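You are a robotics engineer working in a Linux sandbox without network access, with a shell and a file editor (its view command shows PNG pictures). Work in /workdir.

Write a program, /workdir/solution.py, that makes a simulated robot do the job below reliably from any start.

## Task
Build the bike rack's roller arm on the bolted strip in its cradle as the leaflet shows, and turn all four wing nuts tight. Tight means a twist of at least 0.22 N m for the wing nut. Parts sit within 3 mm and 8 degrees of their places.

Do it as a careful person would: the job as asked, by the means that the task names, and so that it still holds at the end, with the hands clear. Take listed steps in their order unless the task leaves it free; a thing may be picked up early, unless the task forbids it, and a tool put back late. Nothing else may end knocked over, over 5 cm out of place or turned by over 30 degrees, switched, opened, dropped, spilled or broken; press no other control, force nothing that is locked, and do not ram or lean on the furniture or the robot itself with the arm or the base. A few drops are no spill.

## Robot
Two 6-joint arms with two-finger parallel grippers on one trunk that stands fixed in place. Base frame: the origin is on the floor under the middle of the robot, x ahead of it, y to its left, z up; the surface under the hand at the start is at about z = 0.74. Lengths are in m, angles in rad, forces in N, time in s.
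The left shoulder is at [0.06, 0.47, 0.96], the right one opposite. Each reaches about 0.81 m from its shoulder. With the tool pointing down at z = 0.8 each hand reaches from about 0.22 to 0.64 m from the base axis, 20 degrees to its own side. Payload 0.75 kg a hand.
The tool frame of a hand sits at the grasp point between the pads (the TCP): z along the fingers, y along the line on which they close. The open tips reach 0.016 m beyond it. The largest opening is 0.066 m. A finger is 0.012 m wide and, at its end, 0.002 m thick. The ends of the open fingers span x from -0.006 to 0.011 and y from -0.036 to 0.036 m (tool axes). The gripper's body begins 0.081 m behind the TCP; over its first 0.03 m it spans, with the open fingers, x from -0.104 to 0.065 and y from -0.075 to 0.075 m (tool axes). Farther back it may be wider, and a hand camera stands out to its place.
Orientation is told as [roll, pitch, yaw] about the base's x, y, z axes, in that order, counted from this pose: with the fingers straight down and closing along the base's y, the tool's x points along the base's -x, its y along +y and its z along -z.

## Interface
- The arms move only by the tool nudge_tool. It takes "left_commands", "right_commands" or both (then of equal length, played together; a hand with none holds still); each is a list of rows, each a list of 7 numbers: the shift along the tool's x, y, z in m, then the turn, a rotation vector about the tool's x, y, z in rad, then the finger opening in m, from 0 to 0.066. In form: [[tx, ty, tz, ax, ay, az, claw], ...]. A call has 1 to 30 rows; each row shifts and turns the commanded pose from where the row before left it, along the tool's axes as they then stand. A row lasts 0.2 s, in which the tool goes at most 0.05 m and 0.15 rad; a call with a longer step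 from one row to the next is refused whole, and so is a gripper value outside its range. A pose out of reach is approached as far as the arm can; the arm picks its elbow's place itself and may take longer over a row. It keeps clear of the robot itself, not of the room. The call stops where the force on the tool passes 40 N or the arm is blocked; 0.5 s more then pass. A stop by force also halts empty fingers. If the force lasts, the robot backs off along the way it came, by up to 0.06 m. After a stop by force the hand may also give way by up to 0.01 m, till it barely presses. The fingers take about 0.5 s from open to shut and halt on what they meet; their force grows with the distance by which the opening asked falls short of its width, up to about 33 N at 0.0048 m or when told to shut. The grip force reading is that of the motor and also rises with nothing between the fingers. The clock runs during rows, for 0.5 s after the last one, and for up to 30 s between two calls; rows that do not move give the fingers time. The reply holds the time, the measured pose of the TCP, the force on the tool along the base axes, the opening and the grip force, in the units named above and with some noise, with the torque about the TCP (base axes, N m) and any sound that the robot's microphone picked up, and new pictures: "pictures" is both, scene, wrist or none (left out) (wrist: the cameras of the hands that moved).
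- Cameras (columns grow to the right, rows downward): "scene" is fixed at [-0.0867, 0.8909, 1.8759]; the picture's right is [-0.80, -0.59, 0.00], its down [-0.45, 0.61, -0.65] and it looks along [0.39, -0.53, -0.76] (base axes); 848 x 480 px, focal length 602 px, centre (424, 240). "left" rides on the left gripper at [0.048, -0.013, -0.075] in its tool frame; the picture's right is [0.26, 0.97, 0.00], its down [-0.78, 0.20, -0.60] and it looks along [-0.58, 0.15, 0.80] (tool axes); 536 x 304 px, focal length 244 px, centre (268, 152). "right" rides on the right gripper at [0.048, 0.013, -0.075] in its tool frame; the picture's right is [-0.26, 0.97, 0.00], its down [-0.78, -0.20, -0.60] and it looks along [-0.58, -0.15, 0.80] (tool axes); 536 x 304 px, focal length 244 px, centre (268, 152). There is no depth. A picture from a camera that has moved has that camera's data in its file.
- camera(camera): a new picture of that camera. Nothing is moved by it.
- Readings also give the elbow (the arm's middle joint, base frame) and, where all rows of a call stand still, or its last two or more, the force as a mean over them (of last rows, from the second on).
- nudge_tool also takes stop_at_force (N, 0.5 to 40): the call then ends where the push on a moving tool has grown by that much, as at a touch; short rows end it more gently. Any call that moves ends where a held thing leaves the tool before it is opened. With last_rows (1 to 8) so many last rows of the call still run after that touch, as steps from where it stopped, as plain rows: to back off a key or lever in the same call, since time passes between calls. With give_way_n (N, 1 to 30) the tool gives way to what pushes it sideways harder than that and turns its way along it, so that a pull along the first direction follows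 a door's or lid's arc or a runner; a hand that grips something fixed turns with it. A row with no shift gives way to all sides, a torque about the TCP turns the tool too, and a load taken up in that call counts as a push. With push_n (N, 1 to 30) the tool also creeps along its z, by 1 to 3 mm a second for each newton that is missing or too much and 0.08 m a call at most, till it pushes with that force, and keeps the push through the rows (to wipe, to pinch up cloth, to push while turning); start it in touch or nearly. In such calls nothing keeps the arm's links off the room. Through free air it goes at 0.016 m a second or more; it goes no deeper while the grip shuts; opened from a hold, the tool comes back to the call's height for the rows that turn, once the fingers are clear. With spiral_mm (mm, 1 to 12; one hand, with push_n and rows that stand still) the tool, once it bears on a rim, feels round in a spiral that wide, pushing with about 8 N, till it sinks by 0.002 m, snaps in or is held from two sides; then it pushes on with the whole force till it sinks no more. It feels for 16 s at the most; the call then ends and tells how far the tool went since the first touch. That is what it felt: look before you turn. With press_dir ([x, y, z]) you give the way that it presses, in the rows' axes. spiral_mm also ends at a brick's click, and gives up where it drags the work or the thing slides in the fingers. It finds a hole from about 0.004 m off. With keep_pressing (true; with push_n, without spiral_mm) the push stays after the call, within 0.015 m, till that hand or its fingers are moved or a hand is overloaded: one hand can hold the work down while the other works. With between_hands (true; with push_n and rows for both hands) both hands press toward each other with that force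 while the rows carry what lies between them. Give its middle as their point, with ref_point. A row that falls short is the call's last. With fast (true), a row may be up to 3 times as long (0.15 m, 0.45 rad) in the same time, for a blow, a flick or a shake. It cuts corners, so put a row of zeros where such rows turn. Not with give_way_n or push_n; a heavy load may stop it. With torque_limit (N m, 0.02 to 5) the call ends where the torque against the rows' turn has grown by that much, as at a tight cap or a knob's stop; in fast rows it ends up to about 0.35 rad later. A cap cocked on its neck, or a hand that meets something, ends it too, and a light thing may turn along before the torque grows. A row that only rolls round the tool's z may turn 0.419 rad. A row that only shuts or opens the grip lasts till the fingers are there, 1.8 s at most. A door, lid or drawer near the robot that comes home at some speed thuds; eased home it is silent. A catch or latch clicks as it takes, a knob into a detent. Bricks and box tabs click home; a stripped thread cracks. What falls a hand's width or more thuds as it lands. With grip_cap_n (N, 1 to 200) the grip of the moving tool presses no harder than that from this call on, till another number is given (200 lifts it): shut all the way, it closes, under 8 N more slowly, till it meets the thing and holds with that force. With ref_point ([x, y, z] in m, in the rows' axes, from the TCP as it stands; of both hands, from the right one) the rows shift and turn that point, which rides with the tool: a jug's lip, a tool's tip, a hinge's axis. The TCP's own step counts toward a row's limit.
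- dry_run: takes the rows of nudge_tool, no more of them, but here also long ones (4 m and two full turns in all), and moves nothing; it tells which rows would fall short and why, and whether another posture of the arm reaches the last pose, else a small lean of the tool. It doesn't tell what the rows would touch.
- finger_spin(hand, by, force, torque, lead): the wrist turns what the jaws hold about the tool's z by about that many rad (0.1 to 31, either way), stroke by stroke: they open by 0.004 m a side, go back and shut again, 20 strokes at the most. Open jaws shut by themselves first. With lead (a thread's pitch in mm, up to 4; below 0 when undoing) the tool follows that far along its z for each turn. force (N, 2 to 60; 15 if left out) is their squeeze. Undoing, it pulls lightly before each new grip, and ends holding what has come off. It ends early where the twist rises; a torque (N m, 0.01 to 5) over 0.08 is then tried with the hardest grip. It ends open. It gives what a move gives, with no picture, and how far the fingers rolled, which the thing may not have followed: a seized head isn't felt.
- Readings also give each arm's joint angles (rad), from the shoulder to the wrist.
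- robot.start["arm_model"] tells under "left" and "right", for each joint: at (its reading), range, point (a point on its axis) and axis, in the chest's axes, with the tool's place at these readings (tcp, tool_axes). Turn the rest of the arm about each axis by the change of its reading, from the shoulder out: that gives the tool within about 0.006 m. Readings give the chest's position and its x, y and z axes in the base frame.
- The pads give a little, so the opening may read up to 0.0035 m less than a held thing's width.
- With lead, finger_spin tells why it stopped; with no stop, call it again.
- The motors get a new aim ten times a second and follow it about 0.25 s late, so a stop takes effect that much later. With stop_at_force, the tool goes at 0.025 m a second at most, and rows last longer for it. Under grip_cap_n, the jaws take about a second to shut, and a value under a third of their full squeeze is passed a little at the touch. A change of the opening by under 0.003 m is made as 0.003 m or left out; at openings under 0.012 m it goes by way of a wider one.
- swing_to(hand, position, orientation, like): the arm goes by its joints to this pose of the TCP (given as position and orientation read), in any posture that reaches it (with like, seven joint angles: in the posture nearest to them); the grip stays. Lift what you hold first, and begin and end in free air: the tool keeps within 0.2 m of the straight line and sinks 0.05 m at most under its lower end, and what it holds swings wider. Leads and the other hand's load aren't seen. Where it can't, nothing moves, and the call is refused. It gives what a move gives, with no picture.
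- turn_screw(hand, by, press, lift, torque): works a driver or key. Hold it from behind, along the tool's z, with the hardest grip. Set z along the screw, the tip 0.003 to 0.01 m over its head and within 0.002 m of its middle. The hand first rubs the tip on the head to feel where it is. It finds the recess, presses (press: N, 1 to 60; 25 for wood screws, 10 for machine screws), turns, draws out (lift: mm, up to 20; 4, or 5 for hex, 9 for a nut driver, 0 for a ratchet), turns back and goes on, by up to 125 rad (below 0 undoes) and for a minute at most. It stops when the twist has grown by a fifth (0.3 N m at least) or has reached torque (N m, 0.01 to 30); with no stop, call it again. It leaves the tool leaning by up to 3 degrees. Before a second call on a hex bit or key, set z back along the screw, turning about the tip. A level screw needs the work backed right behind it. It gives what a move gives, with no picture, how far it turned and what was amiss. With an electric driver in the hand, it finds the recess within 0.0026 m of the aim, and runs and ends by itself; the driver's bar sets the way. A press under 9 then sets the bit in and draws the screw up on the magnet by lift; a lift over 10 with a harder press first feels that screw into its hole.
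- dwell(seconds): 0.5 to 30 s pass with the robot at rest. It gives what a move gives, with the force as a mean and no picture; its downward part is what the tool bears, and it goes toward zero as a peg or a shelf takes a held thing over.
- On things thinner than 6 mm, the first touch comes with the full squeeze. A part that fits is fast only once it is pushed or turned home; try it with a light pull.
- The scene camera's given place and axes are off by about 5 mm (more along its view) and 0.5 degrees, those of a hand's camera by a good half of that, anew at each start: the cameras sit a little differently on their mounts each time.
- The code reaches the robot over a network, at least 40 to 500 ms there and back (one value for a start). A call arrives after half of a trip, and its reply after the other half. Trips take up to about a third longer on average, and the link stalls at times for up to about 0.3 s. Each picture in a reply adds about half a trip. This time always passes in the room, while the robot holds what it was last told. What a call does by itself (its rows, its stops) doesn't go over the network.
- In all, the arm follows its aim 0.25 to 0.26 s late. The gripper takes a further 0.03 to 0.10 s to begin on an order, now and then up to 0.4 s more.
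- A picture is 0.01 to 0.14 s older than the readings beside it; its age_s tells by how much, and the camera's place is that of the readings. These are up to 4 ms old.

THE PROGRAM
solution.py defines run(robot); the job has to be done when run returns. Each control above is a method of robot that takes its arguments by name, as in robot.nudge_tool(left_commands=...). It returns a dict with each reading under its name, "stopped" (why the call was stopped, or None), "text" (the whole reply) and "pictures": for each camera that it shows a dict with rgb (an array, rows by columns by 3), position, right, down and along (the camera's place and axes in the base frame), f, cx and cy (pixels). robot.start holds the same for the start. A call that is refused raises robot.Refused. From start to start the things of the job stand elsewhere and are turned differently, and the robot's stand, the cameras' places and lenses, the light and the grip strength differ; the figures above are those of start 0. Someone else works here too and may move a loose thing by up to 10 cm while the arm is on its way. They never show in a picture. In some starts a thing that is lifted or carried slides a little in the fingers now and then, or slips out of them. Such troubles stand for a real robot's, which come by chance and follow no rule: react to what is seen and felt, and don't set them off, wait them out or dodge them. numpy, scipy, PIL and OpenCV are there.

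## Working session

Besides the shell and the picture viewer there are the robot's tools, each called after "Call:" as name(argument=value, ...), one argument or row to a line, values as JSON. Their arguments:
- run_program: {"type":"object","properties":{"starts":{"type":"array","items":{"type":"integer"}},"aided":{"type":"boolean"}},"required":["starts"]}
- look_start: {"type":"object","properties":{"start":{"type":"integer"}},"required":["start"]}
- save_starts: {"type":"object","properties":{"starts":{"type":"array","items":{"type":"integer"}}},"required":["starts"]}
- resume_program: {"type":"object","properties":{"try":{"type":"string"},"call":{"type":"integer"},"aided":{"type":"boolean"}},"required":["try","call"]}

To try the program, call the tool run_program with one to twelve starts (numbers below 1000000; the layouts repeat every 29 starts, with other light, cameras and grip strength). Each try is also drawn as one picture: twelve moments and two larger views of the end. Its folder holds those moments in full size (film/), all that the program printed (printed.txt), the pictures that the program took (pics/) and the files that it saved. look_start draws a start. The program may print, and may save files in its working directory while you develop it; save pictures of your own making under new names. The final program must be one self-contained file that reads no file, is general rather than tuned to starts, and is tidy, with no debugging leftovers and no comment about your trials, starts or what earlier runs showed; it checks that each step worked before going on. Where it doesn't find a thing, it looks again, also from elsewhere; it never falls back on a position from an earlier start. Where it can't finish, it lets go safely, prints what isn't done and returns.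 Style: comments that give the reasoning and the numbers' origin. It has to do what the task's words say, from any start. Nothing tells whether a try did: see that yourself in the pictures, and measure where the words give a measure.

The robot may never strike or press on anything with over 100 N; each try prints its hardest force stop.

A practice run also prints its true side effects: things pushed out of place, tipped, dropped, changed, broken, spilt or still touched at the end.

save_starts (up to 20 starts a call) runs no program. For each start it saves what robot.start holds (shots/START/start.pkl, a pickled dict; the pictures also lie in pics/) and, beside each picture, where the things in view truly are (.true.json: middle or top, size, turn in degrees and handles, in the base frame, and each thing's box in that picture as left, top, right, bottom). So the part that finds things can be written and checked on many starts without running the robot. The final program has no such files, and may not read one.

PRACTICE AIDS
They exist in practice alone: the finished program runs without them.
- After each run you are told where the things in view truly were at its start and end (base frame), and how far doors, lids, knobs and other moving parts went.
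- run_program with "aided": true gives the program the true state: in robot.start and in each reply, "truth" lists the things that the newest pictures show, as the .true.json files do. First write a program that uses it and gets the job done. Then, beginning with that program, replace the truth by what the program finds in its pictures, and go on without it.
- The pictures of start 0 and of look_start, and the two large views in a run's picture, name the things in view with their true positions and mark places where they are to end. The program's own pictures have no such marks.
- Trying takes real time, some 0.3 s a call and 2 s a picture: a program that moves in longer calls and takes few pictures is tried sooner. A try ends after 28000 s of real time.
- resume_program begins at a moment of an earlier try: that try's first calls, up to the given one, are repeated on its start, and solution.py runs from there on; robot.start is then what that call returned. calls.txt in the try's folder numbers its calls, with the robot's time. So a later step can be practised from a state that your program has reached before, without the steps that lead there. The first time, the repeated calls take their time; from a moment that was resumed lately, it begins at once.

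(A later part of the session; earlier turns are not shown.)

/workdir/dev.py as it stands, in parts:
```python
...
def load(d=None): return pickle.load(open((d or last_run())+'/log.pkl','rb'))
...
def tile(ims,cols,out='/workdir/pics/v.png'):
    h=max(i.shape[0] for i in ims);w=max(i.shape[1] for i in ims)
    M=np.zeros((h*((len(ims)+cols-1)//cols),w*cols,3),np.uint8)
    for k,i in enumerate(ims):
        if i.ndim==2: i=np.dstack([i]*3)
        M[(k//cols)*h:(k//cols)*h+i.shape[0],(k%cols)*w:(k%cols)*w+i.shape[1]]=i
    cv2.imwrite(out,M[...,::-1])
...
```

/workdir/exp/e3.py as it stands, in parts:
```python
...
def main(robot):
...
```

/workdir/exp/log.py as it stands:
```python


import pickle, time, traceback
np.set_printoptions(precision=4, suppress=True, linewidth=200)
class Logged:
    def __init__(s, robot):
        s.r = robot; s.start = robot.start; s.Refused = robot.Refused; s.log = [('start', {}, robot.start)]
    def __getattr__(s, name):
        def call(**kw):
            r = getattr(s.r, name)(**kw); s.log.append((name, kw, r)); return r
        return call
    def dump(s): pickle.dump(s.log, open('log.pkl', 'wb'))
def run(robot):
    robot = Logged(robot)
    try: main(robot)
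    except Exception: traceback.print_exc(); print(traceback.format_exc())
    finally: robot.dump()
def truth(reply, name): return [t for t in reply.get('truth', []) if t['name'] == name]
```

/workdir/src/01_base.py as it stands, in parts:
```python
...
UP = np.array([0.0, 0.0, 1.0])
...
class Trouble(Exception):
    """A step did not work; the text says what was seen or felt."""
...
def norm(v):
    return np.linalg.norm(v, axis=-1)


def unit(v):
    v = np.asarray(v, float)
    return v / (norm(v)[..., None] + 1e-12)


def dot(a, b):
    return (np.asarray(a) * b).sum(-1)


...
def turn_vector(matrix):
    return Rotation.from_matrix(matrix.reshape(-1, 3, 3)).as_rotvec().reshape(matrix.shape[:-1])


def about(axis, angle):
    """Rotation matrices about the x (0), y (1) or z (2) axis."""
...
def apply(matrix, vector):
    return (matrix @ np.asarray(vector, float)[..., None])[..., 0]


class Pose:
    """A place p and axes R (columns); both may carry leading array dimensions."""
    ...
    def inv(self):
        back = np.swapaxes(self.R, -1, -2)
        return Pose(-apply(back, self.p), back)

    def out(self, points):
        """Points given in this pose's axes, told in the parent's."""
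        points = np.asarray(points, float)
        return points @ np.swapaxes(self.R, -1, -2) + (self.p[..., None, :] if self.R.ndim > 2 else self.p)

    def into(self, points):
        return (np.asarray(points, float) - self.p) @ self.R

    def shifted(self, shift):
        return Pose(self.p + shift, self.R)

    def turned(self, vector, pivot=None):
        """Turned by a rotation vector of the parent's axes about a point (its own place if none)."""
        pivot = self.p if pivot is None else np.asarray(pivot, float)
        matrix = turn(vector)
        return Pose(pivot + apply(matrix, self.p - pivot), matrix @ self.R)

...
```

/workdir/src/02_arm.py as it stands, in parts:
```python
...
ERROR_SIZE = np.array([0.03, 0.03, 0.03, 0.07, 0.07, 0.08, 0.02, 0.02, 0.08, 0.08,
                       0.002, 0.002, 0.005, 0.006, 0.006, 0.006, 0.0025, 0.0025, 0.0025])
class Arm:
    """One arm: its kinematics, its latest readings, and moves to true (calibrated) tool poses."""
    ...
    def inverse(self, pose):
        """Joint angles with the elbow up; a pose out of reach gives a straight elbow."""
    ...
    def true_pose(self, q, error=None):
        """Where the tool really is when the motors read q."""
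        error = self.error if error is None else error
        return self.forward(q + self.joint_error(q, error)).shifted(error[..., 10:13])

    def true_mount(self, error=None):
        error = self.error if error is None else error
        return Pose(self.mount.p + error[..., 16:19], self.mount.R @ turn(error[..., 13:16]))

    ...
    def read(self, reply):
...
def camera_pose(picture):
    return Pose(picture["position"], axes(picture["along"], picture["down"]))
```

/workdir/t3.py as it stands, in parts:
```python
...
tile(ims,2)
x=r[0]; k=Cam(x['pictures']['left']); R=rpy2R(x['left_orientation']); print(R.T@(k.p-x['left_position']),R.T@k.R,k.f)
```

Call:
run_program(
  starts=[0,13,26],
  aided=true,
)

```text
start 0: the program ran to its end; ended at 122 s after 81 calls; force stops 0; side effects: none; picture: runs/007_start0/film.png
truly, at the start (base frame, m): top strip middle [0.621, 0.089, 0.768], turned -85.0 degrees; rack roller middle [0.412, 0.369, 0.77], turned -62.0 degrees; nylon washer middle [0.46, 0.487, 0.759], turned -90.0 degrees; nylon washer middle [0.46, 0.553, 0.759], turned -90.0 degrees; short spacer middle [0.401, 0.44, 0.759], turned 73.0 degrees; rack roller middle [0.69, -0.195, 0.758], turned -93.0 degrees; nylon washer middle [0.46, -0.227, 0.759], turned -90.0 degrees; short spacer middle [0.524, -0.202, 0.763], turned -54.0 degrees; rope pulley middle [0.571, -0.308, 0.756], turned 150.0 degrees; long spacer middle [0.692, 0.523, 0.758], turned -102.0 degrees; wing nut middle [0.542, 0.552, 0.757], turned 140.0 degrees; wing nut middle [0.369, 0.597, 0.748], turned -142.0 degrees; wing nut middle [0.397, -0.187, 0.748], turned 28.0 degrees; wing nut middle [0.357, -0.275, 0.757], turned 25.0 degrees; bolted strip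 middle [0.52, 0.13, 0.823], turned -90.0 degrees; arm cradle middle [0.52, 0.13, 0.76], turned -90.0 degrees
truly, at the end (base frame, m): top strip middle [0.621, 0.089, 0.768], turned -85.0 degrees; rack roller middle [0.412, 0.369, 0.77], turned -62.0 degrees; nylon washer middle [0.46, 0.487, 0.759], turned -90.0 degrees; nylon washer middle [0.46, 0.553, 0.759], turned -90.0 degrees; short spacer middle [0.401, 0.44, 0.759], turned 73.0 degrees; rack roller middle [0.69, -0.195, 0.758], turned -93.0 degrees; nylon washer middle [0.46, -0.227, 0.759], turned -90.0 degrees; nylon washer middle [0.46, -0.293, 0.759], turned -90.0 degrees; short spacer middle [0.524, -0.202, 0.763], turned -54.0 degrees; rope pulley middle [0.571, -0.308, 0.756], turned 150.0 degrees; long spacer middle [0.692, 0.523, 0.758], turned -102.0 degrees; wing nut middle [0.542, 0.552, 0.757], turned 140.0 degrees; wing nut middle [0.369, 0.597, 0.748], turned -142.0 degrees; wing nut middle [0.397, -0.187, 0.748], turned 28.0 degrees; wing nut middle [0.357, -0.275, 0.757], turned 25.0 degrees; left peg board middle [0.495, 0.52, 0.751], turned -90.0 degrees

start 13: the program ran to its end; ended at 127 s after 81 calls; force stops 0; side effects: none; picture: runs/007_start13/film.png
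truly, at the start (base frame, m): top strip middle [0.529, -0.189, 0.768], turned -91.0 degrees; rack roller middle [0.407, 0.168, 0.779], turned -104.0 degrees; nylon washer middle [0.36, 0.187, 0.759], turned -90.0 degrees; nylon washer middle [0.36, 0.253, 0.759], turned -90.0 degrees; short spacer middle [0.314, 0.109, 0.754], turned -24.0 degrees; rack roller middle [0.512, -0.618, 0.779], turned -62.0 degrees; nylon washer middle [0.36, -0.527, 0.759], turned -90.0 degrees; nylon washer middle [0.36, -0.593, 0.759], turned -90.0 degrees; short spacer middle [0.525, -0.513, 0.763], turned -108.0 degrees; rope pulley middle [0.424, -0.632, 0.754], turned 163.0 degrees; long spacer middle [0.584, 0.268, 0.758], turned -92.0 degrees; wing nut middle [0.246, 0.254, 0.748], turned -1.0 degrees; wing nut middle [0.307, 0.296, 0.748], turned 174.0 degrees; wing nut middle [0.447, -0.499, 0.757], turned 128.0 degrees; wing nut middle [0.249, -0.612, 0.748], turned 37.0 degrees; bolted strip middle [0.42, -0.17, 0.823], turned -90.0 degrees
truly, at the end (base frame, m): top strip middle [0.529, -0.189, 0.768], turned -91.0 degrees; rack roller middle [0.407, 0.168, 0.779], turned -104.0 degrees; nylon washer middle [0.36, 0.187, 0.759], turned -90.0 degrees; nylon washer middle [0.36, 0.253, 0.759], turned -90.0 degrees; short spacer middle [0.314, 0.109, 0.754], turned -24.0 degrees; rack roller middle [0.512, -0.618, 0.779], turned -62.0 degrees; nylon washer middle [0.36, -0.527, 0.759], turned -90.0 degrees; nylon washer middle [0.36, -0.593, 0.759], turned -90.0 degrees; short spacer middle [0.525, -0.513, 0.763], turned -108.0 degrees; rope pulley middle [0.424, -0.632, 0.754], turned 163.0 degrees; long spacer middle [0.584, 0.268, 0.758], turned -92.0 degrees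; wing nut middle [0.246, 0.254, 0.748], turned -1.0 degrees; wing nut middle [0.307, 0.296, 0.748], turned 174.0 degrees; wing nut middle [0.447, -0.499, 0.757], turned 128.0 degrees; wing nut middle [0.249, -0.612, 0.748], turned 37.0 degrees; right peg board middle [0.395, -0.56, 0.752], turned -90.0 degrees

start 26: the program ran to its end; ended at 127 s after 81 calls; force stops 0; side effects: none; picture: runs/007_start26/film.png
truly, at the start (base frame, m): top strip middle [0.624, 0.076, 0.768], turned -88.0 degrees; rack roller middle [0.432, 0.291, 0.77], turned -79.0 degrees; nylon washer middle [0.428, 0.426, 0.759], turned -92.0 degrees; nylon washer middle [0.431, 0.492, 0.759], turned -92.0 degrees; short spacer middle [0.517, 0.407, 0.763], turned 9.0 degrees; rack roller middle [0.658, -0.27, 0.758], turned -94.0 degrees; nylon washer middle [0.442, -0.276, 0.759], turned -91.0 degrees; nylon washer middle [0.441, -0.342, 0.759], turned -91.0 degrees; short spacer middle [0.607, -0.235, 0.759], turned -116.0 degrees; rope pulley middle [0.586, -0.389, 0.753], turned -45.0 degrees; long spacer middle [0.605, 0.575, 0.758], turned -180.0 degrees; wing nut middle [0.497, 0.452, 0.757], turned -4.0 degrees; wing nut middle [0.356, 0.534, 0.748], turned 85.0 degrees; wing nut middle [0.367, -0.23, 0.747], turned 150.0 degrees; wing nut middle [0.363, -0.362, 0.757], turned 62.0 degrees; bolted strip middle [0.52, 0.08, 0.823], turned -90.0 degrees
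truly, at the end (base frame, m): top strip middle [0.624, 0.076, 0.768], turned -88.0 degrees; rack roller middle [0.432, 0.291, 0.77], turned -79.0 degrees; nylon washer middle [0.428, 0.426, 0.759], turned -92.0 degrees; nylon washer middle [0.431, 0.492, 0.759], turned -92.0 degrees; short spacer middle [0.517, 0.407, 0.763], turned 9.0 degrees; rack roller middle [0.658, -0.27, 0.758], turned -94.0 degrees; short spacer middle [0.607, -0.235, 0.759], turned -116.0 degrees; rope pulley middle [0.586, -0.389, 0.753], turned -45.0 degrees; long spacer middle [0.605, 0.575, 0.758], turned -180.0 degrees; wing nut middle [0.497, 0.452, 0.757], turned -4.0 degrees; wing nut middle [0.356, 0.534, 0.748], turned 85.0 degrees; wing nut middle [0.367, -0.23, 0.747], turned 150.0 degrees; wing nut middle [0.363, -0.362, 0.757], turned 62.0 degrees; left peg board middle [0.465, 0.458, 0.751], turned -92.0 degrees; right peg board middle [0.477, -0.309, 0.752], turned -91.0 degrees
```

```bash
cd /workdir
cat > t7.py <<'EOF'
import pickle,numpy as np,cv2
from dev import tile
ims=[]
for s,idx in((0,(3,7,14)),(13,(9,27,29)),(26,(8,10,29))):
    L=pickle.load(open(f'runs/007_start{s}/log.pkl','rb'))
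    P=[p['rgb'] for n,k,r in L[1:] for c,p in r['pictures'].items() if c!='scene']
    for i in idx:
        f=np.log(cv2.GaussianBlur(P[i].astype(np.float32),(0,0),.8)+3)
        b=f[...,2]-f[...,0];g=f[...,1]-f[...,0];l=f[...,1]
        m=(b<-.45)&(b>-1.3)&(l>3.9); m[130:]=0
        ref=[np.median(x[m]) for x in(b,g,l)];print(np.round(ref,2))
        ims.append(P[i][::-1,::-1])
        ims.append(np.clip(np.dstack([128+250*(g-ref[1]-.42*(b-ref[0]))*-2,128+120*(l-ref[2]),128+160*(b-ref[0])]),0,255).astype(np.uint8)[::-1,::-1])
ims=[cv2.resize(i,None,fx=.75,fy=.75,interpolation=cv2.INTER_AREA) for i in ims]
tile(ims,4)
EOF
python3 t7.py
```

```text
[-0.77 -0.3   5.  ]
[-0.74 -0.3   5.  ]
[-0.73 -0.3   4.95]
[-0.74 -0.25  4.93]
[-0.83 -0.3   4.6 ]
[-0.8  -0.29  4.54]
[-0.74 -0.26  4.7 ]
[-0.74 -0.26  4.64]
[-0.78 -0.27  4.61]
```

View /workdir/pics/v.png

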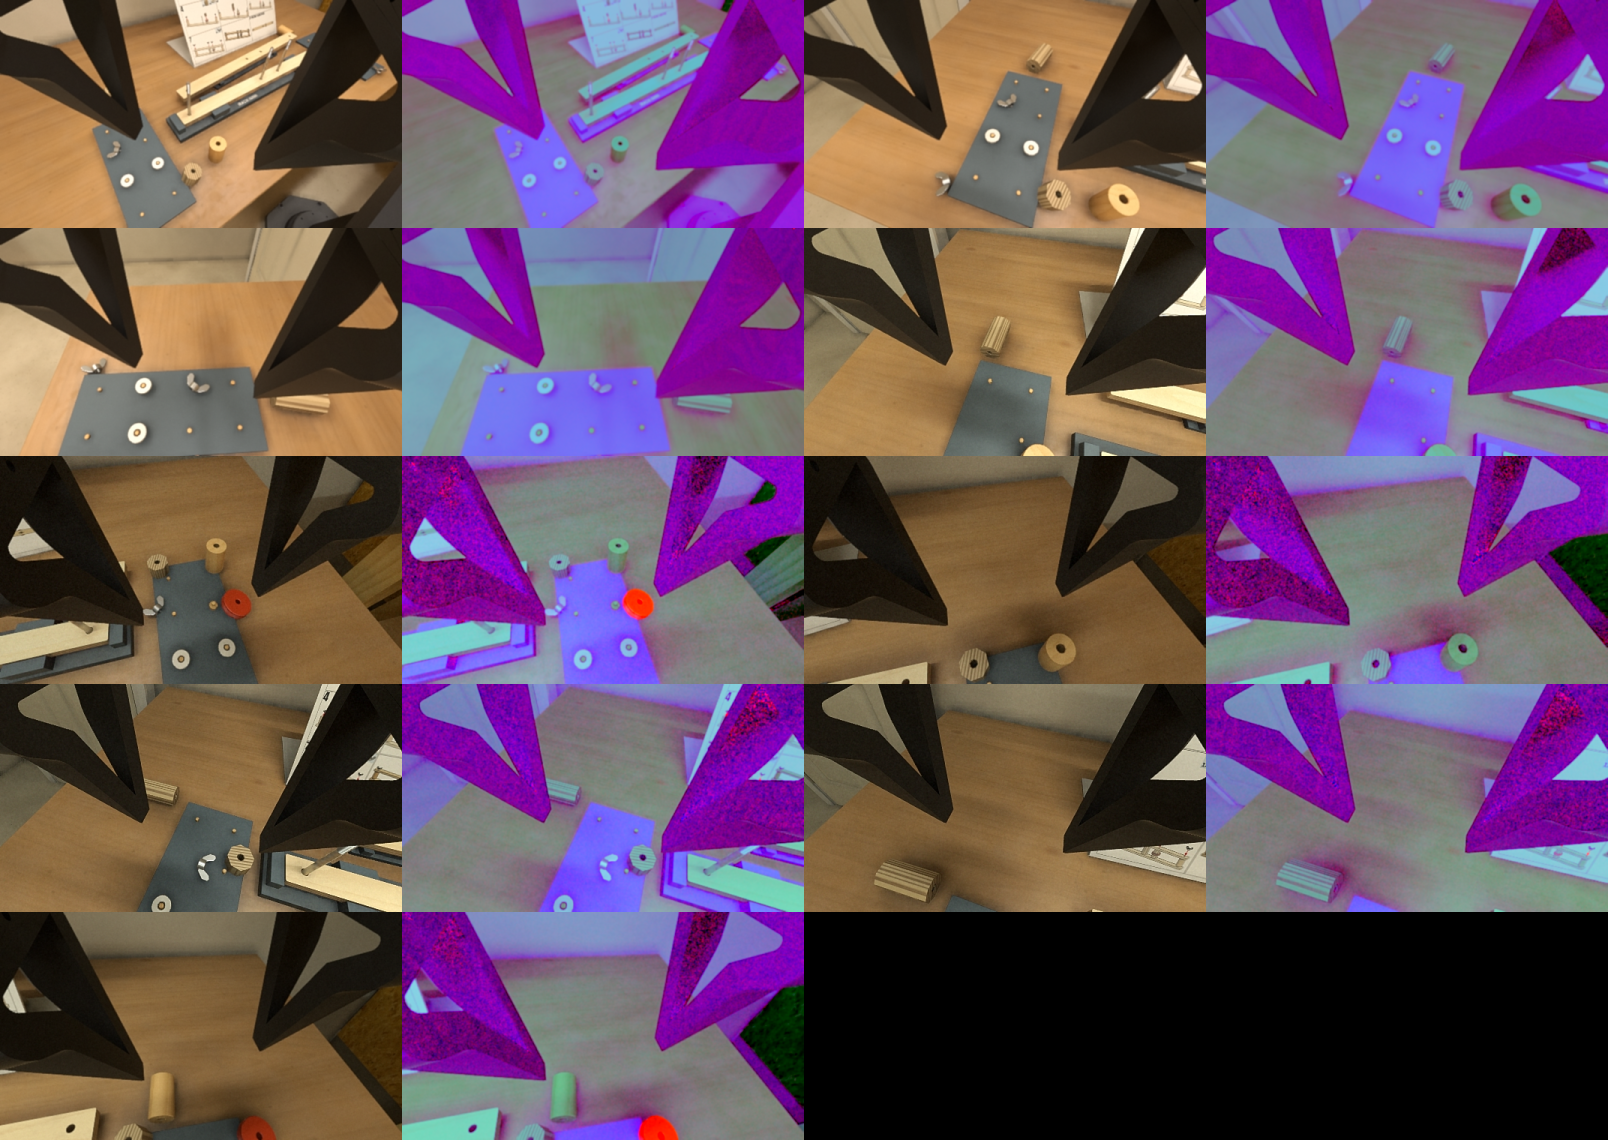

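```bash
cd /workdir; cat > src/03_view.py <<'EOF'


# ---------------------------------------------------------------- pictures

def finger_hulls(width):
    """Two convex bodies for each finger (blade and knuckle) in the tool's axes, as the hand camera shows them."""
    blade = [[0.007, 0.0, 0.018], [-0.0035, 0.0, 0.018], [0.007, 0.003, 0.018], [-0.0035, 0.003, 0.018],
             [0.019, 0.006, -0.04], [0.019, 0.028, -0.04], [0.019, 0.009, -0.07], [0.019, 0.028, -0.07],
             [-0.035, 0.009, -0.07], [-0.035, 0.03, -0.07]]
    ring = np.arange(12) * np.pi / 6
    knuckle = [[0.0145 + 0.0122 * np.cos(a), y, -0.05 + 0.0122 * np.sin(a)] for a in ring for y in (0.007, 0.033)]
    knuckle += [[0.018, 0.007, -0.08], [0.018, 0.033, -0.08]]
    return [(np.array(body) + [0, width / 2, 0]) * [1, side, 1] for side in (1, -1) for body in (blade, knuckle)]


def sample(image, uv, outside=0.0):
    """An image's values between its pixels."""
    uv = np.asarray(uv, np.float32)
    flat = uv.reshape(-1, 2)
    rows = -(-len(flat) // 1024)
    grid = np.full((max(rows, 1) * 1024, 2), -9, np.float32)
    grid[:len(flat)] = np.clip(flat, -9, 9999)
    got = cv2.remap(image, grid.reshape(-1, 1024, 2), None, cv2.INTER_LINEAR,
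                    borderMode=cv2.BORDER_CONSTANT, borderValue=(outside,) * 4)
    return got.reshape((-1,) + image.shape[2:])[:len(flat)].reshape(uv.shape[:-1] + image.shape[2:])


def blur(image, sigma):
    return cv2.GaussianBlur(image.astype(np.float32), (0, 0), sigma)


def ramp(x, low, high):
    return np.clip((x - low) / (high - low), 0, 1)


def grown(mask, pixels):
    size = 2 * pixels + 1
    return cv2.dilate(mask.astype(np.uint8), cv2.getStructuringElement(cv2.MORPH_ELLIPSE, (size, size))) > 0


class View:
    """A hand camera's picture with the arm's readings beside it."""

    def __init__(self, arm, picture):
        self.arm, self.width = arm, arm.width
        self.q = arm.inverse(camera_pose(picture) @ arm.mount.inv())
        self.rgb = np.asarray(picture["rgb"])[..., :3]
        self.f = picture["f"]
        self.centre = np.array([picture["cx"], picture["cy"]]) - 0.5
        self.play = np.zeros(6)         # this picture's own small turn and shift of the tool (joint play)
        self.update()
        self.free = self.fingerless()
        self.blue, self.green, self.light = self.tints()

    def update(self):
        self.tool = self.arm.true_pose(self.q).turned(self.play[:3]).shifted(self.play[3:])
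        self.camera = self.tool @ self.arm.true_mount()

    def project(self, points, camera=None):
        local = (camera or self.camera).into(points)
        return self.centre + self.f * local[..., :2] / np.maximum(local[..., 2:], 1e-4)

    def rays(self, uv):
        uv = np.asarray(uv, float)
        return np.concatenate([(uv - self.centre) / self.f, np.ones(uv.shape[:-1] + (1,))], -1) @ self.camera.R.T

    def at_height(self, uv, z):
        ray = self.rays(uv)
        return self.camera.p + ray * (z - self.camera.p[2]) / np.minimum(ray[..., 2:], -1e-3)

    def outline(self, points):
        """The mask of a convex body."""
        mask = np.zeros(self.rgb.shape[:2], np.uint8)
        points = np.asarray(points)
        points = points[self.camera.into(points)[:, 2] > 0.004]
        if len(points) > 2:
            hull = cv2.convexHull(np.round(np.clip(self.project(points), -9e3, 9e3) * 8).astype(np.int32))
            cv2.fillConvexPoly(mask, hull, 1, cv2.LINE_8, 3)
        return mask > 0

    def fingerless(self):
        """1 where no finger can be in the way; the margin covers the camera's play on its mount."""
        fingers = np.any([self.outline(self.tool.out(hull)) for hull in finger_hulls(self.width)], 0)
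        dark = blur(self.rgb[..., 1], 1.0) < 0.45 * np.median(self.rgb[..., 1][~fingers])
        return (~grown(grown(fingers, 2) | (grown(fingers, 12) & dark), 2)).astype(np.float32)

    def tints(self):
        """Log colour ratios against the table's wood, which takes out exposure and colour cast."""
        log = np.log(blur(self.rgb, 0.8) + 3)
        blue, green, light = log[..., 2] - log[..., 0], log[..., 1] - log[..., 0], log[..., 1]
        wood = (self.free > 0) & (blue > -1.3) & (blue < -0.45) & (green > -0.5) & (light > 3.5)
        if wood.sum() < 200:
            wood = self.free > 0
        wood &= blue < np.percentile(blue[wood], 25) + 0.15
        blue, green, light = (x - np.median(x[wood]) for x in (blue, green, light))
        # Along the table's own grain and shading, green rises by 0.42 of blue.
        return blue, green - 0.42 * blue, light

    def slate(self):
        return ramp(self.blue, 0.45, 0.75) * ramp(-self.light, -0.35, -0.15)

    def pale(self):
        return ramp(self.light, 0.1, 0.3) * ramp(self.green, 0.0, 0.04) * ramp(-self.blue, -0.65, -0.5)
EOF
cat > src/04_bench.py <<'EOF'


# ---------------------------------------------------------------- the bench and the calibration

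# Sizes as measured in pictures. Heights count from a table at 0.74; its true height goes into the
# calibration. Each fixture has its own axes, y along the strips.
TABLE, BOARD_TOP, STRIP_TOP, BOLT_TOP = 0.74, 0.749, 0.779, 0.879
STRIP = np.array([0.0381, 0.5334, 0.015])
BOLT_Y = np.array([0.2415, 0.0, -0.07, -0.2415])
CRADLE, SPARE, LEFT_BOARD, RIGHT_BOARD = range(4)          # SPARE: the top strip on its rest
PEGS = np.array([[x, y, 0.763] for x in (-0.105, -0.035, 0.035, 0.105) for y in (-0.033, 0.033)])


def block(fixture, kind, x, y, size_x, size_y, foot, top):
    return fixture, kind, np.array([x, y, (foot + top) / 2]), np.array([size_x, size_y, top - foot]) / 2


BLOCKS = ([block(CRADLE, "strip", 0, 0, *STRIP[:2], 0.764, STRIP_TOP),
           block(CRADLE, "plate", 0, 0, 0.075, 0.58, TABLE, 0.752),
           block(SPARE, "strip", 0, 0, *STRIP[:2], 0.761, 0.776),
           block(SPARE, "stop", 0, 0, 0.05, 0.3, TABLE, 0.746),
           block(LEFT_BOARD, "plate", 0, 0, 0.28, 0.125, TABLE, BOARD_TOP),
           block(RIGHT_BOARD, "plate", 0, 0, 0.28, 0.125, TABLE, BOARD_TOP)]
          + [block(CRADLE, "stop", 0, y, 0.05, 0.016, 0.752, 0.78) for y in (-0.276, 0.276)]
          + [block(CRADLE, "stop", x, y, 0.014, 0.05, 0.752, 0.78) for x in (-0.027, 0.027) for y in (-0.165, 0.165)]
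          + [block(SPARE, "stop", 0, y, 0.044, 0.02, 0.746, 0.761) for y in (-0.135, 0.135)]
          + [block(CRADLE, "bolt", 0, y, 0.008, 0.008, STRIP_TOP, BOLT_TOP) for y in BOLT_Y])
CORNERS = np.array([[x, y, z] for x in (-1, 1) for y in (-1, 1) for z in (-1, 1)])
PLAY_SIZE = np.array([0.002, 0.002, 0.002, 0.0006, 0.0006, 0.0008])


def rim(half, spacing):
    """Points round a box's top, with the level normal that points outward."""
    points, normals = [], []
    for k in (0, 1):
        count = max(2, int(2 * half[1 - k] / spacing))
        for side in (-1, 1):
            normal = side * np.eye(3)[k]
            along = ((np.arange(count) + 0.5) / count * 2 - 1)[:, None] * np.eye(3)[1 - k]
            points.append((normal + along + UP) * half)
            normals.append(np.tile(normal, (count, 1)))
    return np.vstack(points), np.vstack(normals)


def find_edges(view, image, points, normals, alongs, reach):
    """Seeks, within `reach` pixels across each model edge, where the image falls fastest on the way out.
    Gives the pixels found, the picture's normals there, and the steps relative to the bright side (0: not seen)."""
    uv = view.project(points)
    tangent = unit(view.project(points + 1e-4 * alongs) - uv)
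    across = tangent[:, ::-1] * [1, -1]
    across *= np.sign(dot(view.project(points + 1e-4 * normals) - uv, across))[:, None]
    offsets = np.arange(-reach - 1, reach + 1.01, 0.5)
    line = uv[:, None] + across[:, None] * offsets[:, None]
    profile = sum(sample(image, line + k * tangent[:, None]) for k in (-1, 0, 1))
    fall = (profile[:, :-4] - profile[:, 4:]) / (np.abs(profile).max(1, keepdims=True) + 3)
    best = fall.argmax(1)
    inner = np.clip(best, 1, fall.shape[1] - 2)
    a, b, c = (fall[np.arange(len(fall)), inner + k] for k in (-1, 0, 1))
    offset = offsets[inner + 2] + 0.25 * np.clip((a - c) / (a - 2 * b + c - 1e-9), -1, 1)
    seen = (best == inner) & (sample(view.free, line).min(1) > 0.99)
    return uv + across * offset[:, None], across, b * seen


def best_rectangle(evidence, step, size, yaws):
    """The place (in cells) and yaw at which a rectangle holds the most evidence, with the least just outside."""
    reach = int((norm(size) / 2 + 0.02) / step)
    cells = np.stack(np.meshgrid(*[np.arange(-reach, reach + 1) * step] * 2, indexing="ij"), -1)
    best = (-np.inf, None, None)
    for yaw in yaws:
        beyond = (np.abs(cells @ about(2, yaw)[:2, :2]) - np.array(size) / 2).max(-1)
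        kernel = np.where(beyond < 0, 1.0, np.where(beyond < 0.016, -0.5, 0.0)).astype(np.float32)
        score = cv2.filter2D(evidence, -1, kernel / (beyond < 0).sum(), borderType=cv2.BORDER_CONSTANT)
        if score.max() > best[0]:
            best = (score.max(), np.array(np.unravel_index(score.argmax(), score.shape)), yaw)
    return best


class Bench:
    """Where the fixtures stand, found together with the arms' errors from the fixtures' edges."""

    def __init__(self, arms):
        self.arms = arms
        self.places = np.zeros((4, 3))                  # x, y and yaw of each fixture
        self.bleed = np.zeros((len(arms), 2))           # pixels by which pale and slate edges seem to lie outward
        self.blocks = list(BLOCKS)

    def frame(self, fixture):
        x, y, yaw = self.places[fixture]
        return Pose((x, y, 0), about(2, yaw))

    def bolt(self, index, z=BOLT_TOP):
        return self.frame(CRADLE).out([0, BOLT_Y[index], z])

    def first_hit(self, eye, points):
        """The share of the way from the eye to each point at which a fixture is met (inf: none)."""
        hit = np.full(len(points), np.inf)
        for fixture, _, centre, half in self.blocks:
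            frame = self.frame(fixture)
            start = frame.into(eye) - centre
            way = frame.into(points) - centre - start + 1e-12
            a, b = (-half - start) / way, (half - start) / way
            enter, leave = np.minimum(a, b).max(1), np.maximum(a, b).min(1)
            hit = np.where((enter < leave) & (enter > 0), np.minimum(hit, enter), hit)
        return hit

    def edges(self, view, reach, fixtures):
        """Measures the strips' tops against their darker ground, and the slate plates' outlines against the table."""
        found = []
        eye = view.camera.p
        for fixture, kind, centre, half in self.blocks:
            if fixture not in fixtures or kind not in ("strip", "plate"):
                continue
            frame = self.frame(fixture)
            local, normal = rim(half, 0.005)
            local, normal = local + centre, normal @ frame.R.T
            if kind == "plate":             # where its side faces the camera, the outline is the plate's foot
                local[dot(eye - frame.out(local), normal) > 0, 2] = TABLE
            points = frame.out(local)
            clear = (self.first_hit(eye, points + 0.002 * normal) > (0.995 if kind == "strip" else 1.0)) \
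                & (self.first_hit(eye, points) > 0.995) & (norm(points - eye) < 0.6)
            if kind == "plate":
                ground = eye + (points + 0.002 * normal - eye) * ((TABLE - eye[2]) / (points[:, 2:] - eye[2]))
                clear &= self.first_hit(eye, ground) > 1
            if not clear.any():
                continue
            local, normal, points = local[clear], normal[clear], points[clear]
            image = blur(view.rgb[..., 2], 0.7) if kind == "strip" else -blur(view.rgb[..., 0], 0.7)
            uv, across, step = find_edges(view, image, points, normal, np.cross(normal, UP), reach)
            inside, outside = uv - 2.5 * across, uv + 2.5 * across
            if kind == "strip":
                good = sample(view.light, inside) > sample(view.light, outside) + 0.1
                good &= sample(view.green, inside) > 0
            else:
                good = (sample(view.blue, inside) > 0.35) & (sample(view.blue, outside) < 0.35)
            good &= step > 0.08
            count = good.sum()
            found.append(np.c_[np.full(count, fixture), np.full(count, kind == "plate"), local[good], uv[good], across[good]])
        return np.vstack(found) if found else np.zeros((0, 9))

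    def misfit(self, view, edges):
        """Each edge's error in pixels, and its slopes against the view's play and the shared unknowns."""
        fixture, slate = edges[:, 0].astype(int), edges[:, 1].astype(int)
        arm, index, count = view.arm, self.arms.index(view.arm), len(ERROR_SIZE)
        lever = apply(about(2, self.places[fixture, 2]), edges[:, 2:5])
        points = lever + self.places[fixture] * [1, 1, 0]
        across, local = edges[:, 7:], view.camera.into(points)
        error = dot(view.project(points) - edges[:, 5:7], across) + self.bleed[index, slate]
        slope = (np.c_[across, -dot(across, local[:, :2]) / local[:, 2]] * view.f / local[:, 2:]) @ view.camera.R.T
        by_play = -np.c_[np.cross(points - view.tool.p, slope), slope]
        trial = arm.error + np.vstack([np.zeros(count), 1e-6 * np.eye(count)])
        cameras = arm.true_pose(view.q, trial) @ arm.true_mount(trial)
        twist = np.c_[turn_vector(cameras.R[1:] @ cameras.R[0].T), cameras.p[1:] - cameras.p[0]] / 1e-6
        shared = np.zeros((len(edges), len(self.arms) * (count + 2) + 12))
        rows, first = np.arange(len(edges)), index * (count + 2)
        shared[:, first:first + count] = -np.c_[np.cross(points - view.camera.p, slope), slope] @ twist.T
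        shared[rows, first + count + slate] = 1
        for k, column in enumerate([slope[:, 0], slope[:, 1], np.cross(lever, slope)[:, 2]]):
            shared[rows, 3 * fixture + k - 12] = column
        return error, by_play, shared

    def adjust(self, views, reaches, fixtures=range(4), arms=True, moved=range(4)):
        """Robust least squares over the edges, sought anew within each reach. It fits each view's play,
        the places of the fixtures in `moved` and, with `arms`, the arms' errors. Gives the share of edges that fit."""
        count = len(ERROR_SIZE)
        prior = np.r_[np.tile(np.r_[ERROR_SIZE, 0.5, 0.5], len(self.arms)), np.tile([0.05, 0.05, 0.2], 4)] ** -2.0
        free = np.r_[np.full(len(prior) - 12, arms), np.repeat([k in moved for k in range(4)], 3)]
        for reach in reaches:
            found = [self.edges(view, reach, fixtures) for view in views]
            for _ in range(3):
                now = np.r_[np.c_[[arm.error for arm in self.arms], self.bleed].ravel(), np.zeros(12)]
                matrix, pull, kept, errors = np.diag(prior), -prior * now, [], []
                for view, edges in zip(views, found):
                    error, by_play, shared = self.misfit(view, edges)
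                    # Neighbouring edge points err alike, so each counts as no better than 0.8 pixel.
                    scale = max(0.5, reach / 4)
                    weight = 1 / (1 + (error / scale) ** 2) / max(0.8, scale) ** 2
                    own = np.linalg.inv(by_play.T * weight @ by_play + np.diag(PLAY_SIZE ** -2))
                    own_pull = -by_play.T @ (weight * error) - view.play / PLAY_SIZE ** 2
                    link = shared.T * weight @ by_play
                    matrix += shared.T * weight @ shared - link @ own @ link.T
                    pull += -shared.T @ (weight * error) - link @ own @ own_pull
                    kept.append((own, own_pull, link))
                    errors.append(error)
                step = np.zeros(len(prior))
                step[free] = np.linalg.solve(matrix[np.ix_(free, free)], pull[free])
                self.places += step[-12:].reshape(4, 3)
                for k, (arm, change) in enumerate(zip(self.arms, step[:-12].reshape(-1, count + 2))):
                    arm.error = arm.error + change[:count]
                    self.bleed[k] += change[count:]
                for view, (own, own_pull, link) in zip(views, kept):
                    view.play = view.play + own @ (own_pull - link.T @ step)
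                    view.update()
        errors = np.concatenate(errors)
        return (np.abs(errors) < 0.8).sum() / max(len(errors), 1)

    @staticmethod
    def rough_wrist(arm, views):
        """A first guess at the wrist's three offsets: those at which all views put the slate plates in one place."""
        grid = np.stack(np.meshgrid(np.arange(0.24, 0.72, 0.008), arm.sign * np.arange(-0.2, 0.7, 0.008), 0.75), -1).reshape(-1, 3)
        for sigma in (8, 3):
            layers = [np.dstack([blur(v.slate() * v.free, sigma) / (blur(v.free, sigma) + 1e-3), v.free]) for v in views]

            def discord(offsets):
                arm.error[3:6] = offsets
                for view in views:
                    view.update()
                value, weight = np.array([sample(layer, v.project(grid)) for v, layer in zip(views, layers)]).T
                mean = (value * weight).sum(1, keepdims=True) / (weight.sum(1, keepdims=True) + 1e-6)
                pairs = weight * (weight.sum(1, keepdims=True) > 1.5)
                return (pairs * (value - mean) ** 2).sum() / ((pairs * value ** 2).sum() + 1e-6)

            start = arm.error[3:6].copy()
            discord(minimize(discord, start, method="Nelder-Mead",
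                             options=dict(initial_simplex=start + sigma / 160 * np.eye(4, 3), xatol=1e-3, fatol=1e-4)).x)

    def locate(self, views):
        """Finds the fixtures in a map of the table pieced together from the views."""
        step, corner = 0.004, np.array([0.15, -0.85])
        cells = np.stack(np.meshgrid(np.arange(180), np.arange(425), indexing="ij"), -1) * step + corner

        def mosaic(tint, z):
            points = np.dstack([cells, np.full(cells.shape[:2], z)])
            total = weights = 0
            for view in views:
                uv = view.project(points)
                weight = sample(view.free, uv) * (0.4 / norm(points - view.camera.p)) ** 4
                total, weights = total + weight * sample(tint(view), uv), weights + weight
            return (total / (weights + 0.02)).astype(np.float32)

        def take(evidence, size, yaws):
            score, cell, yaw = best_rectangle(evidence, step, size, yaws)
            if score < 0.2:
                raise Trouble("a strip or a peg board is not to be seen")
            place = np.r_[cell * step + corner, yaw]
            return place, (np.abs((cells - place[:2]) @ about(2, yaw)[:2, :2]) - np.array(size) / 2).max(-1)

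        pale, slate = mosaic(View.pale, 0.778), mosaic(View.slate, 0.75)
        strips = []
        for _ in range(2):
            place, beyond = take(pale, STRIP[:2], np.arange(-0.4, 0.41, 0.015))
            strips.append((slate[(beyond > 0) & (beyond < 0.02)].mean(), place, beyond))
            pale[beyond < 0.015] = 0
        strips.sort(key=lambda strip: -strip[0])        # the bolted strip has its cradle all round it
        for fixture, (_, place, beyond) in zip((CRADLE, SPARE), strips):
            self.places[fixture] = place
            slate[beyond < 0.025] = 0
        for fixture, side in ((LEFT_BOARD, 1), (RIGHT_BOARD, -1)):
            own_side = side * (cells[..., 1] - self.places[CRADLE, 1]) > 0.1
            self.places[fixture] = take(slate * own_side, (0.28, 0.125), np.arange(-0.6, 0.61, 0.03))[0]
EOF
cat > off.py <<'EOF'
# offline harness: rebuilds arms and views from a log
import pickle,glob,time
for f in sorted(glob.glob('/workdir/src/0*.py')): exec(compile(open(f).read(),f,'exec'))
from dev import tile
np.set_printoptions(precision=4,suppress=True,linewidth=190)
class Fake: pass
def replay(d):
    L=pickle.load(open(d+'/log.pkl','rb')); r=Fake(); r.start=L[0][2]
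    arms=[Arm(r,s) for s in('left','right')]; V=[]; T={}
    for i,(n,kw,rep) in enumerate(L):
        if 'left_position' in rep:
            for a in arms: a.read(rep)
        for t in rep.get('truth',[]): T[(t['name'],tuple(t['centre']))]=t
        for a in arms:
            if i and a.side in rep.get('pictures',{}):
                v=View(a,rep['pictures'][a.side]); v.call=i; v.truth=rep.get('truth'); V.append(v)
    return L,arms,V,list(T.values())
def wire(im,v,P,col=(255,0,255),s=1,closed=True):
    if (v.camera.into(P)[:,2]<.01).any(): return
    cv2.polylines(im,[np.round(((v.project(P)+.5)*s-.5)*16).astype(np.int32)],closed,col,1,cv2.LINE_AA,4)
def dots(im,uv,col=(255,0,255),s=1):
    for u in uv: cv2.circle(im,tuple(np.round((u+.5)*s-.5).astype(int)),0,col,-1)
EOF
cat > t8.py <<'EOF'
from off import *
import sys
for d in sys.argv[1:]:
    L,arms,V,T=replay(d); t0=time.time()
    B=Bench(arms); first=[]
    for a in arms:
        v=[x for x in V if x.arm is a][:6]; first+=v; B.rough_wrist(a,v); print('rough',np.degrees(a.error[3:6]))
    B.locate(first); print(B.places.ravel(),time.time()-t0)
    print(B.adjust(first,(10,6,3,2))); print(B.places.ravel(),time.time()-t0)
    for v in V: v.update()
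    print(B.adjust(V,(5,3,2))); print(B.places.ravel(),time.time()-t0)
    print([(t['name'],t['centre'][:2],t['yaw']) for t in T if 'strip' in t['name'] or 'board' in t['name']])
    for a in arms: print(np.degrees(a.error[:6]).round(2),a.error[6:10].round(3),(a.error[10:13]*1e3).round(1),np.degrees(a.error[13:16]).round(2),(a.error[16:]*1e3).round(1))
    print(B.bleed.ravel(),'play rms',np.sqrt(np.mean([v.play**2 for v in V],0))*1000)
    pickle.dump((B.places,B.bleed,[a.error for a in arms],[v.play for v in V]),open(d+'/cal.pkl','wb'))
EOF
python3 t8.py runs/007_start*
```

```text
rough [-1.1644  0.0632 -2.2147]
rough [ 1.3098 -1.1079  0.1102]
[ 0.518  0.134 -0.01   0.622  0.09   0.125  0.494  0.522  0.     0.502 -0.258  0.   ] 6.733243227005005
0.9791727779407451
[ 0.5228  0.1351  0.0014  0.6215  0.0943  0.0939  0.4942  0.5265  0.0046  0.496  -0.2549 -0.0009] 8.264091968536377
0.9439319393193932
[ 0.5225  0.1318  0.0024  0.6219  0.0908  0.0948  0.4947  0.5229  0.0048  0.4965 -0.2592  0.0005] 11.84592890739441
[('top strip', [0.621, 0.089], -85.0), ('bolted strip', [0.52, 0.13], -90.0), ('left peg board', [0.495, 0.52], -90.0), ('right peg board', [0.495, -0.26], -90.0)]
[ 0.53  0.23  0.07 -1.21 -0.4  -2.9 ] [-0.001  0.002 -0.024 -0.   ] [ 0.  -0.6 -1.3] [ 0.09 -0.15 -0.08] [-0.4 -2.5 -3.6]
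[-0.47 -0.02  0.68  1.64 -1.19 -1.04] [ 0.007 -0.01  -0.056 -0.12 ] [-0.   0.6  1.1] [ 0.1  -0.14 -0.09] [ 1.6 -0.9 -0.8]
[0.3448 0.2726 0.3741 0.2313] play rms [1.2733 1.2693 1.1159 0.5245 0.3673 0.7485]
rough [-1.2177  0.7485 -0.0408]
rough [-0.0454  1.1691 -1.013 ]
[ 0.418 -0.082  0.005  0.522 -0.19  -0.04   0.394  0.218  0.     0.386 -0.554  0.   ] 5.937509536743164
0.9756767359748921
[ 0.4204 -0.0845  0.0037  0.5283 -0.187  -0.0193  0.3933  0.2203  0.0039  0.3955 -0.5595  0.0024] 7.482996463775635
0.9570697124852304
[ 0.4209 -0.0841  0.0024  0.529  -0.1879 -0.0208  0.3941  0.2213  0.0034  0.3961 -0.5606  0.0006] 11.126018285751343
[('top strip', [0.529, -0.189], -91.0), ('bolted strip', [0.42, -0.17], -90.0), ('right peg board', [0.395, -0.56], -90.0), ('left peg board', [0.395, 0.22], -90.0)]
[ 0.42  0.95 -0.04 -0.92  0.67  0.62] [-0.011 -0.007 -0.074 -0.096] [0.1 0.1 1.4] [-0.35  0.2   0.15] [ 2.4 -0.5 -1.7]
[ 0.47  0.39 -0.31 -0.61  0.43 -0.92] [-0.009  0.002 -0.012  0.021] [-0.1 -0.1  0.8] [ 0.03 -0.21 -0.18] [ 1.2  1.3 -5.1]
[0.2184 0.3529 0.2153 0.3073] play rms [1.0364 1.0565 1.2238 0.3521 0.2777 0.5517]
rough [-2.6136 -1.6757  0.8897]
rough [-5.7114  1.8136 -2.5155]
[ 0.522  0.066  0.02   0.622  0.062  0.035  0.47   0.45  -0.06   0.474 -0.326 -0.03 ] 7.139948129653931
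0.9764669926650367
[ 0.5252  0.0719 -0.0149  0.6265  0.0667  0.0147  0.4725  0.4524 -0.0468  0.4733 -0.3162 -0.0329] 9.083202362060547
0.9497249724972497
[ 0.5248  0.0705 -0.0138  0.6266  0.0652  0.0154  0.4726  0.4507 -0.0479  0.4739 -0.3187 -0.033 ] 13.296175241470337
[('top strip', [0.624, 0.076], -88.0), ('bolted strip', [0.52, 0.08], -90.0), ('left peg board', [0.465, 0.458], -92.0), ('right peg board', [0.477, -0.309], -91.0), ('strip rest', [0.624, 0.076], -88.0)]
[-0.16  0.38 -0.03 -2.12 -2.26  0.16] [-0.    -0.003 -0.014 -0.022] [ 0.1 -3.  -0.4] [-0.29 -0.21 -0.17] [ 2.   0.6 -3.9]
[ 1.09  0.99 -0.32 -6.07  1.83 -2.4 ] [ 0.003 -0.015  0.014 -0.068] [-0.1  3.   3.3] [0.01 0.03 0.  ] [ 2.1  0.5 -5.6]
[0.0948 0.3574 0.2051 0.2504] play rms [1.3816 1.2457 1.4955 0.5913 0.3939 0.6238]
```

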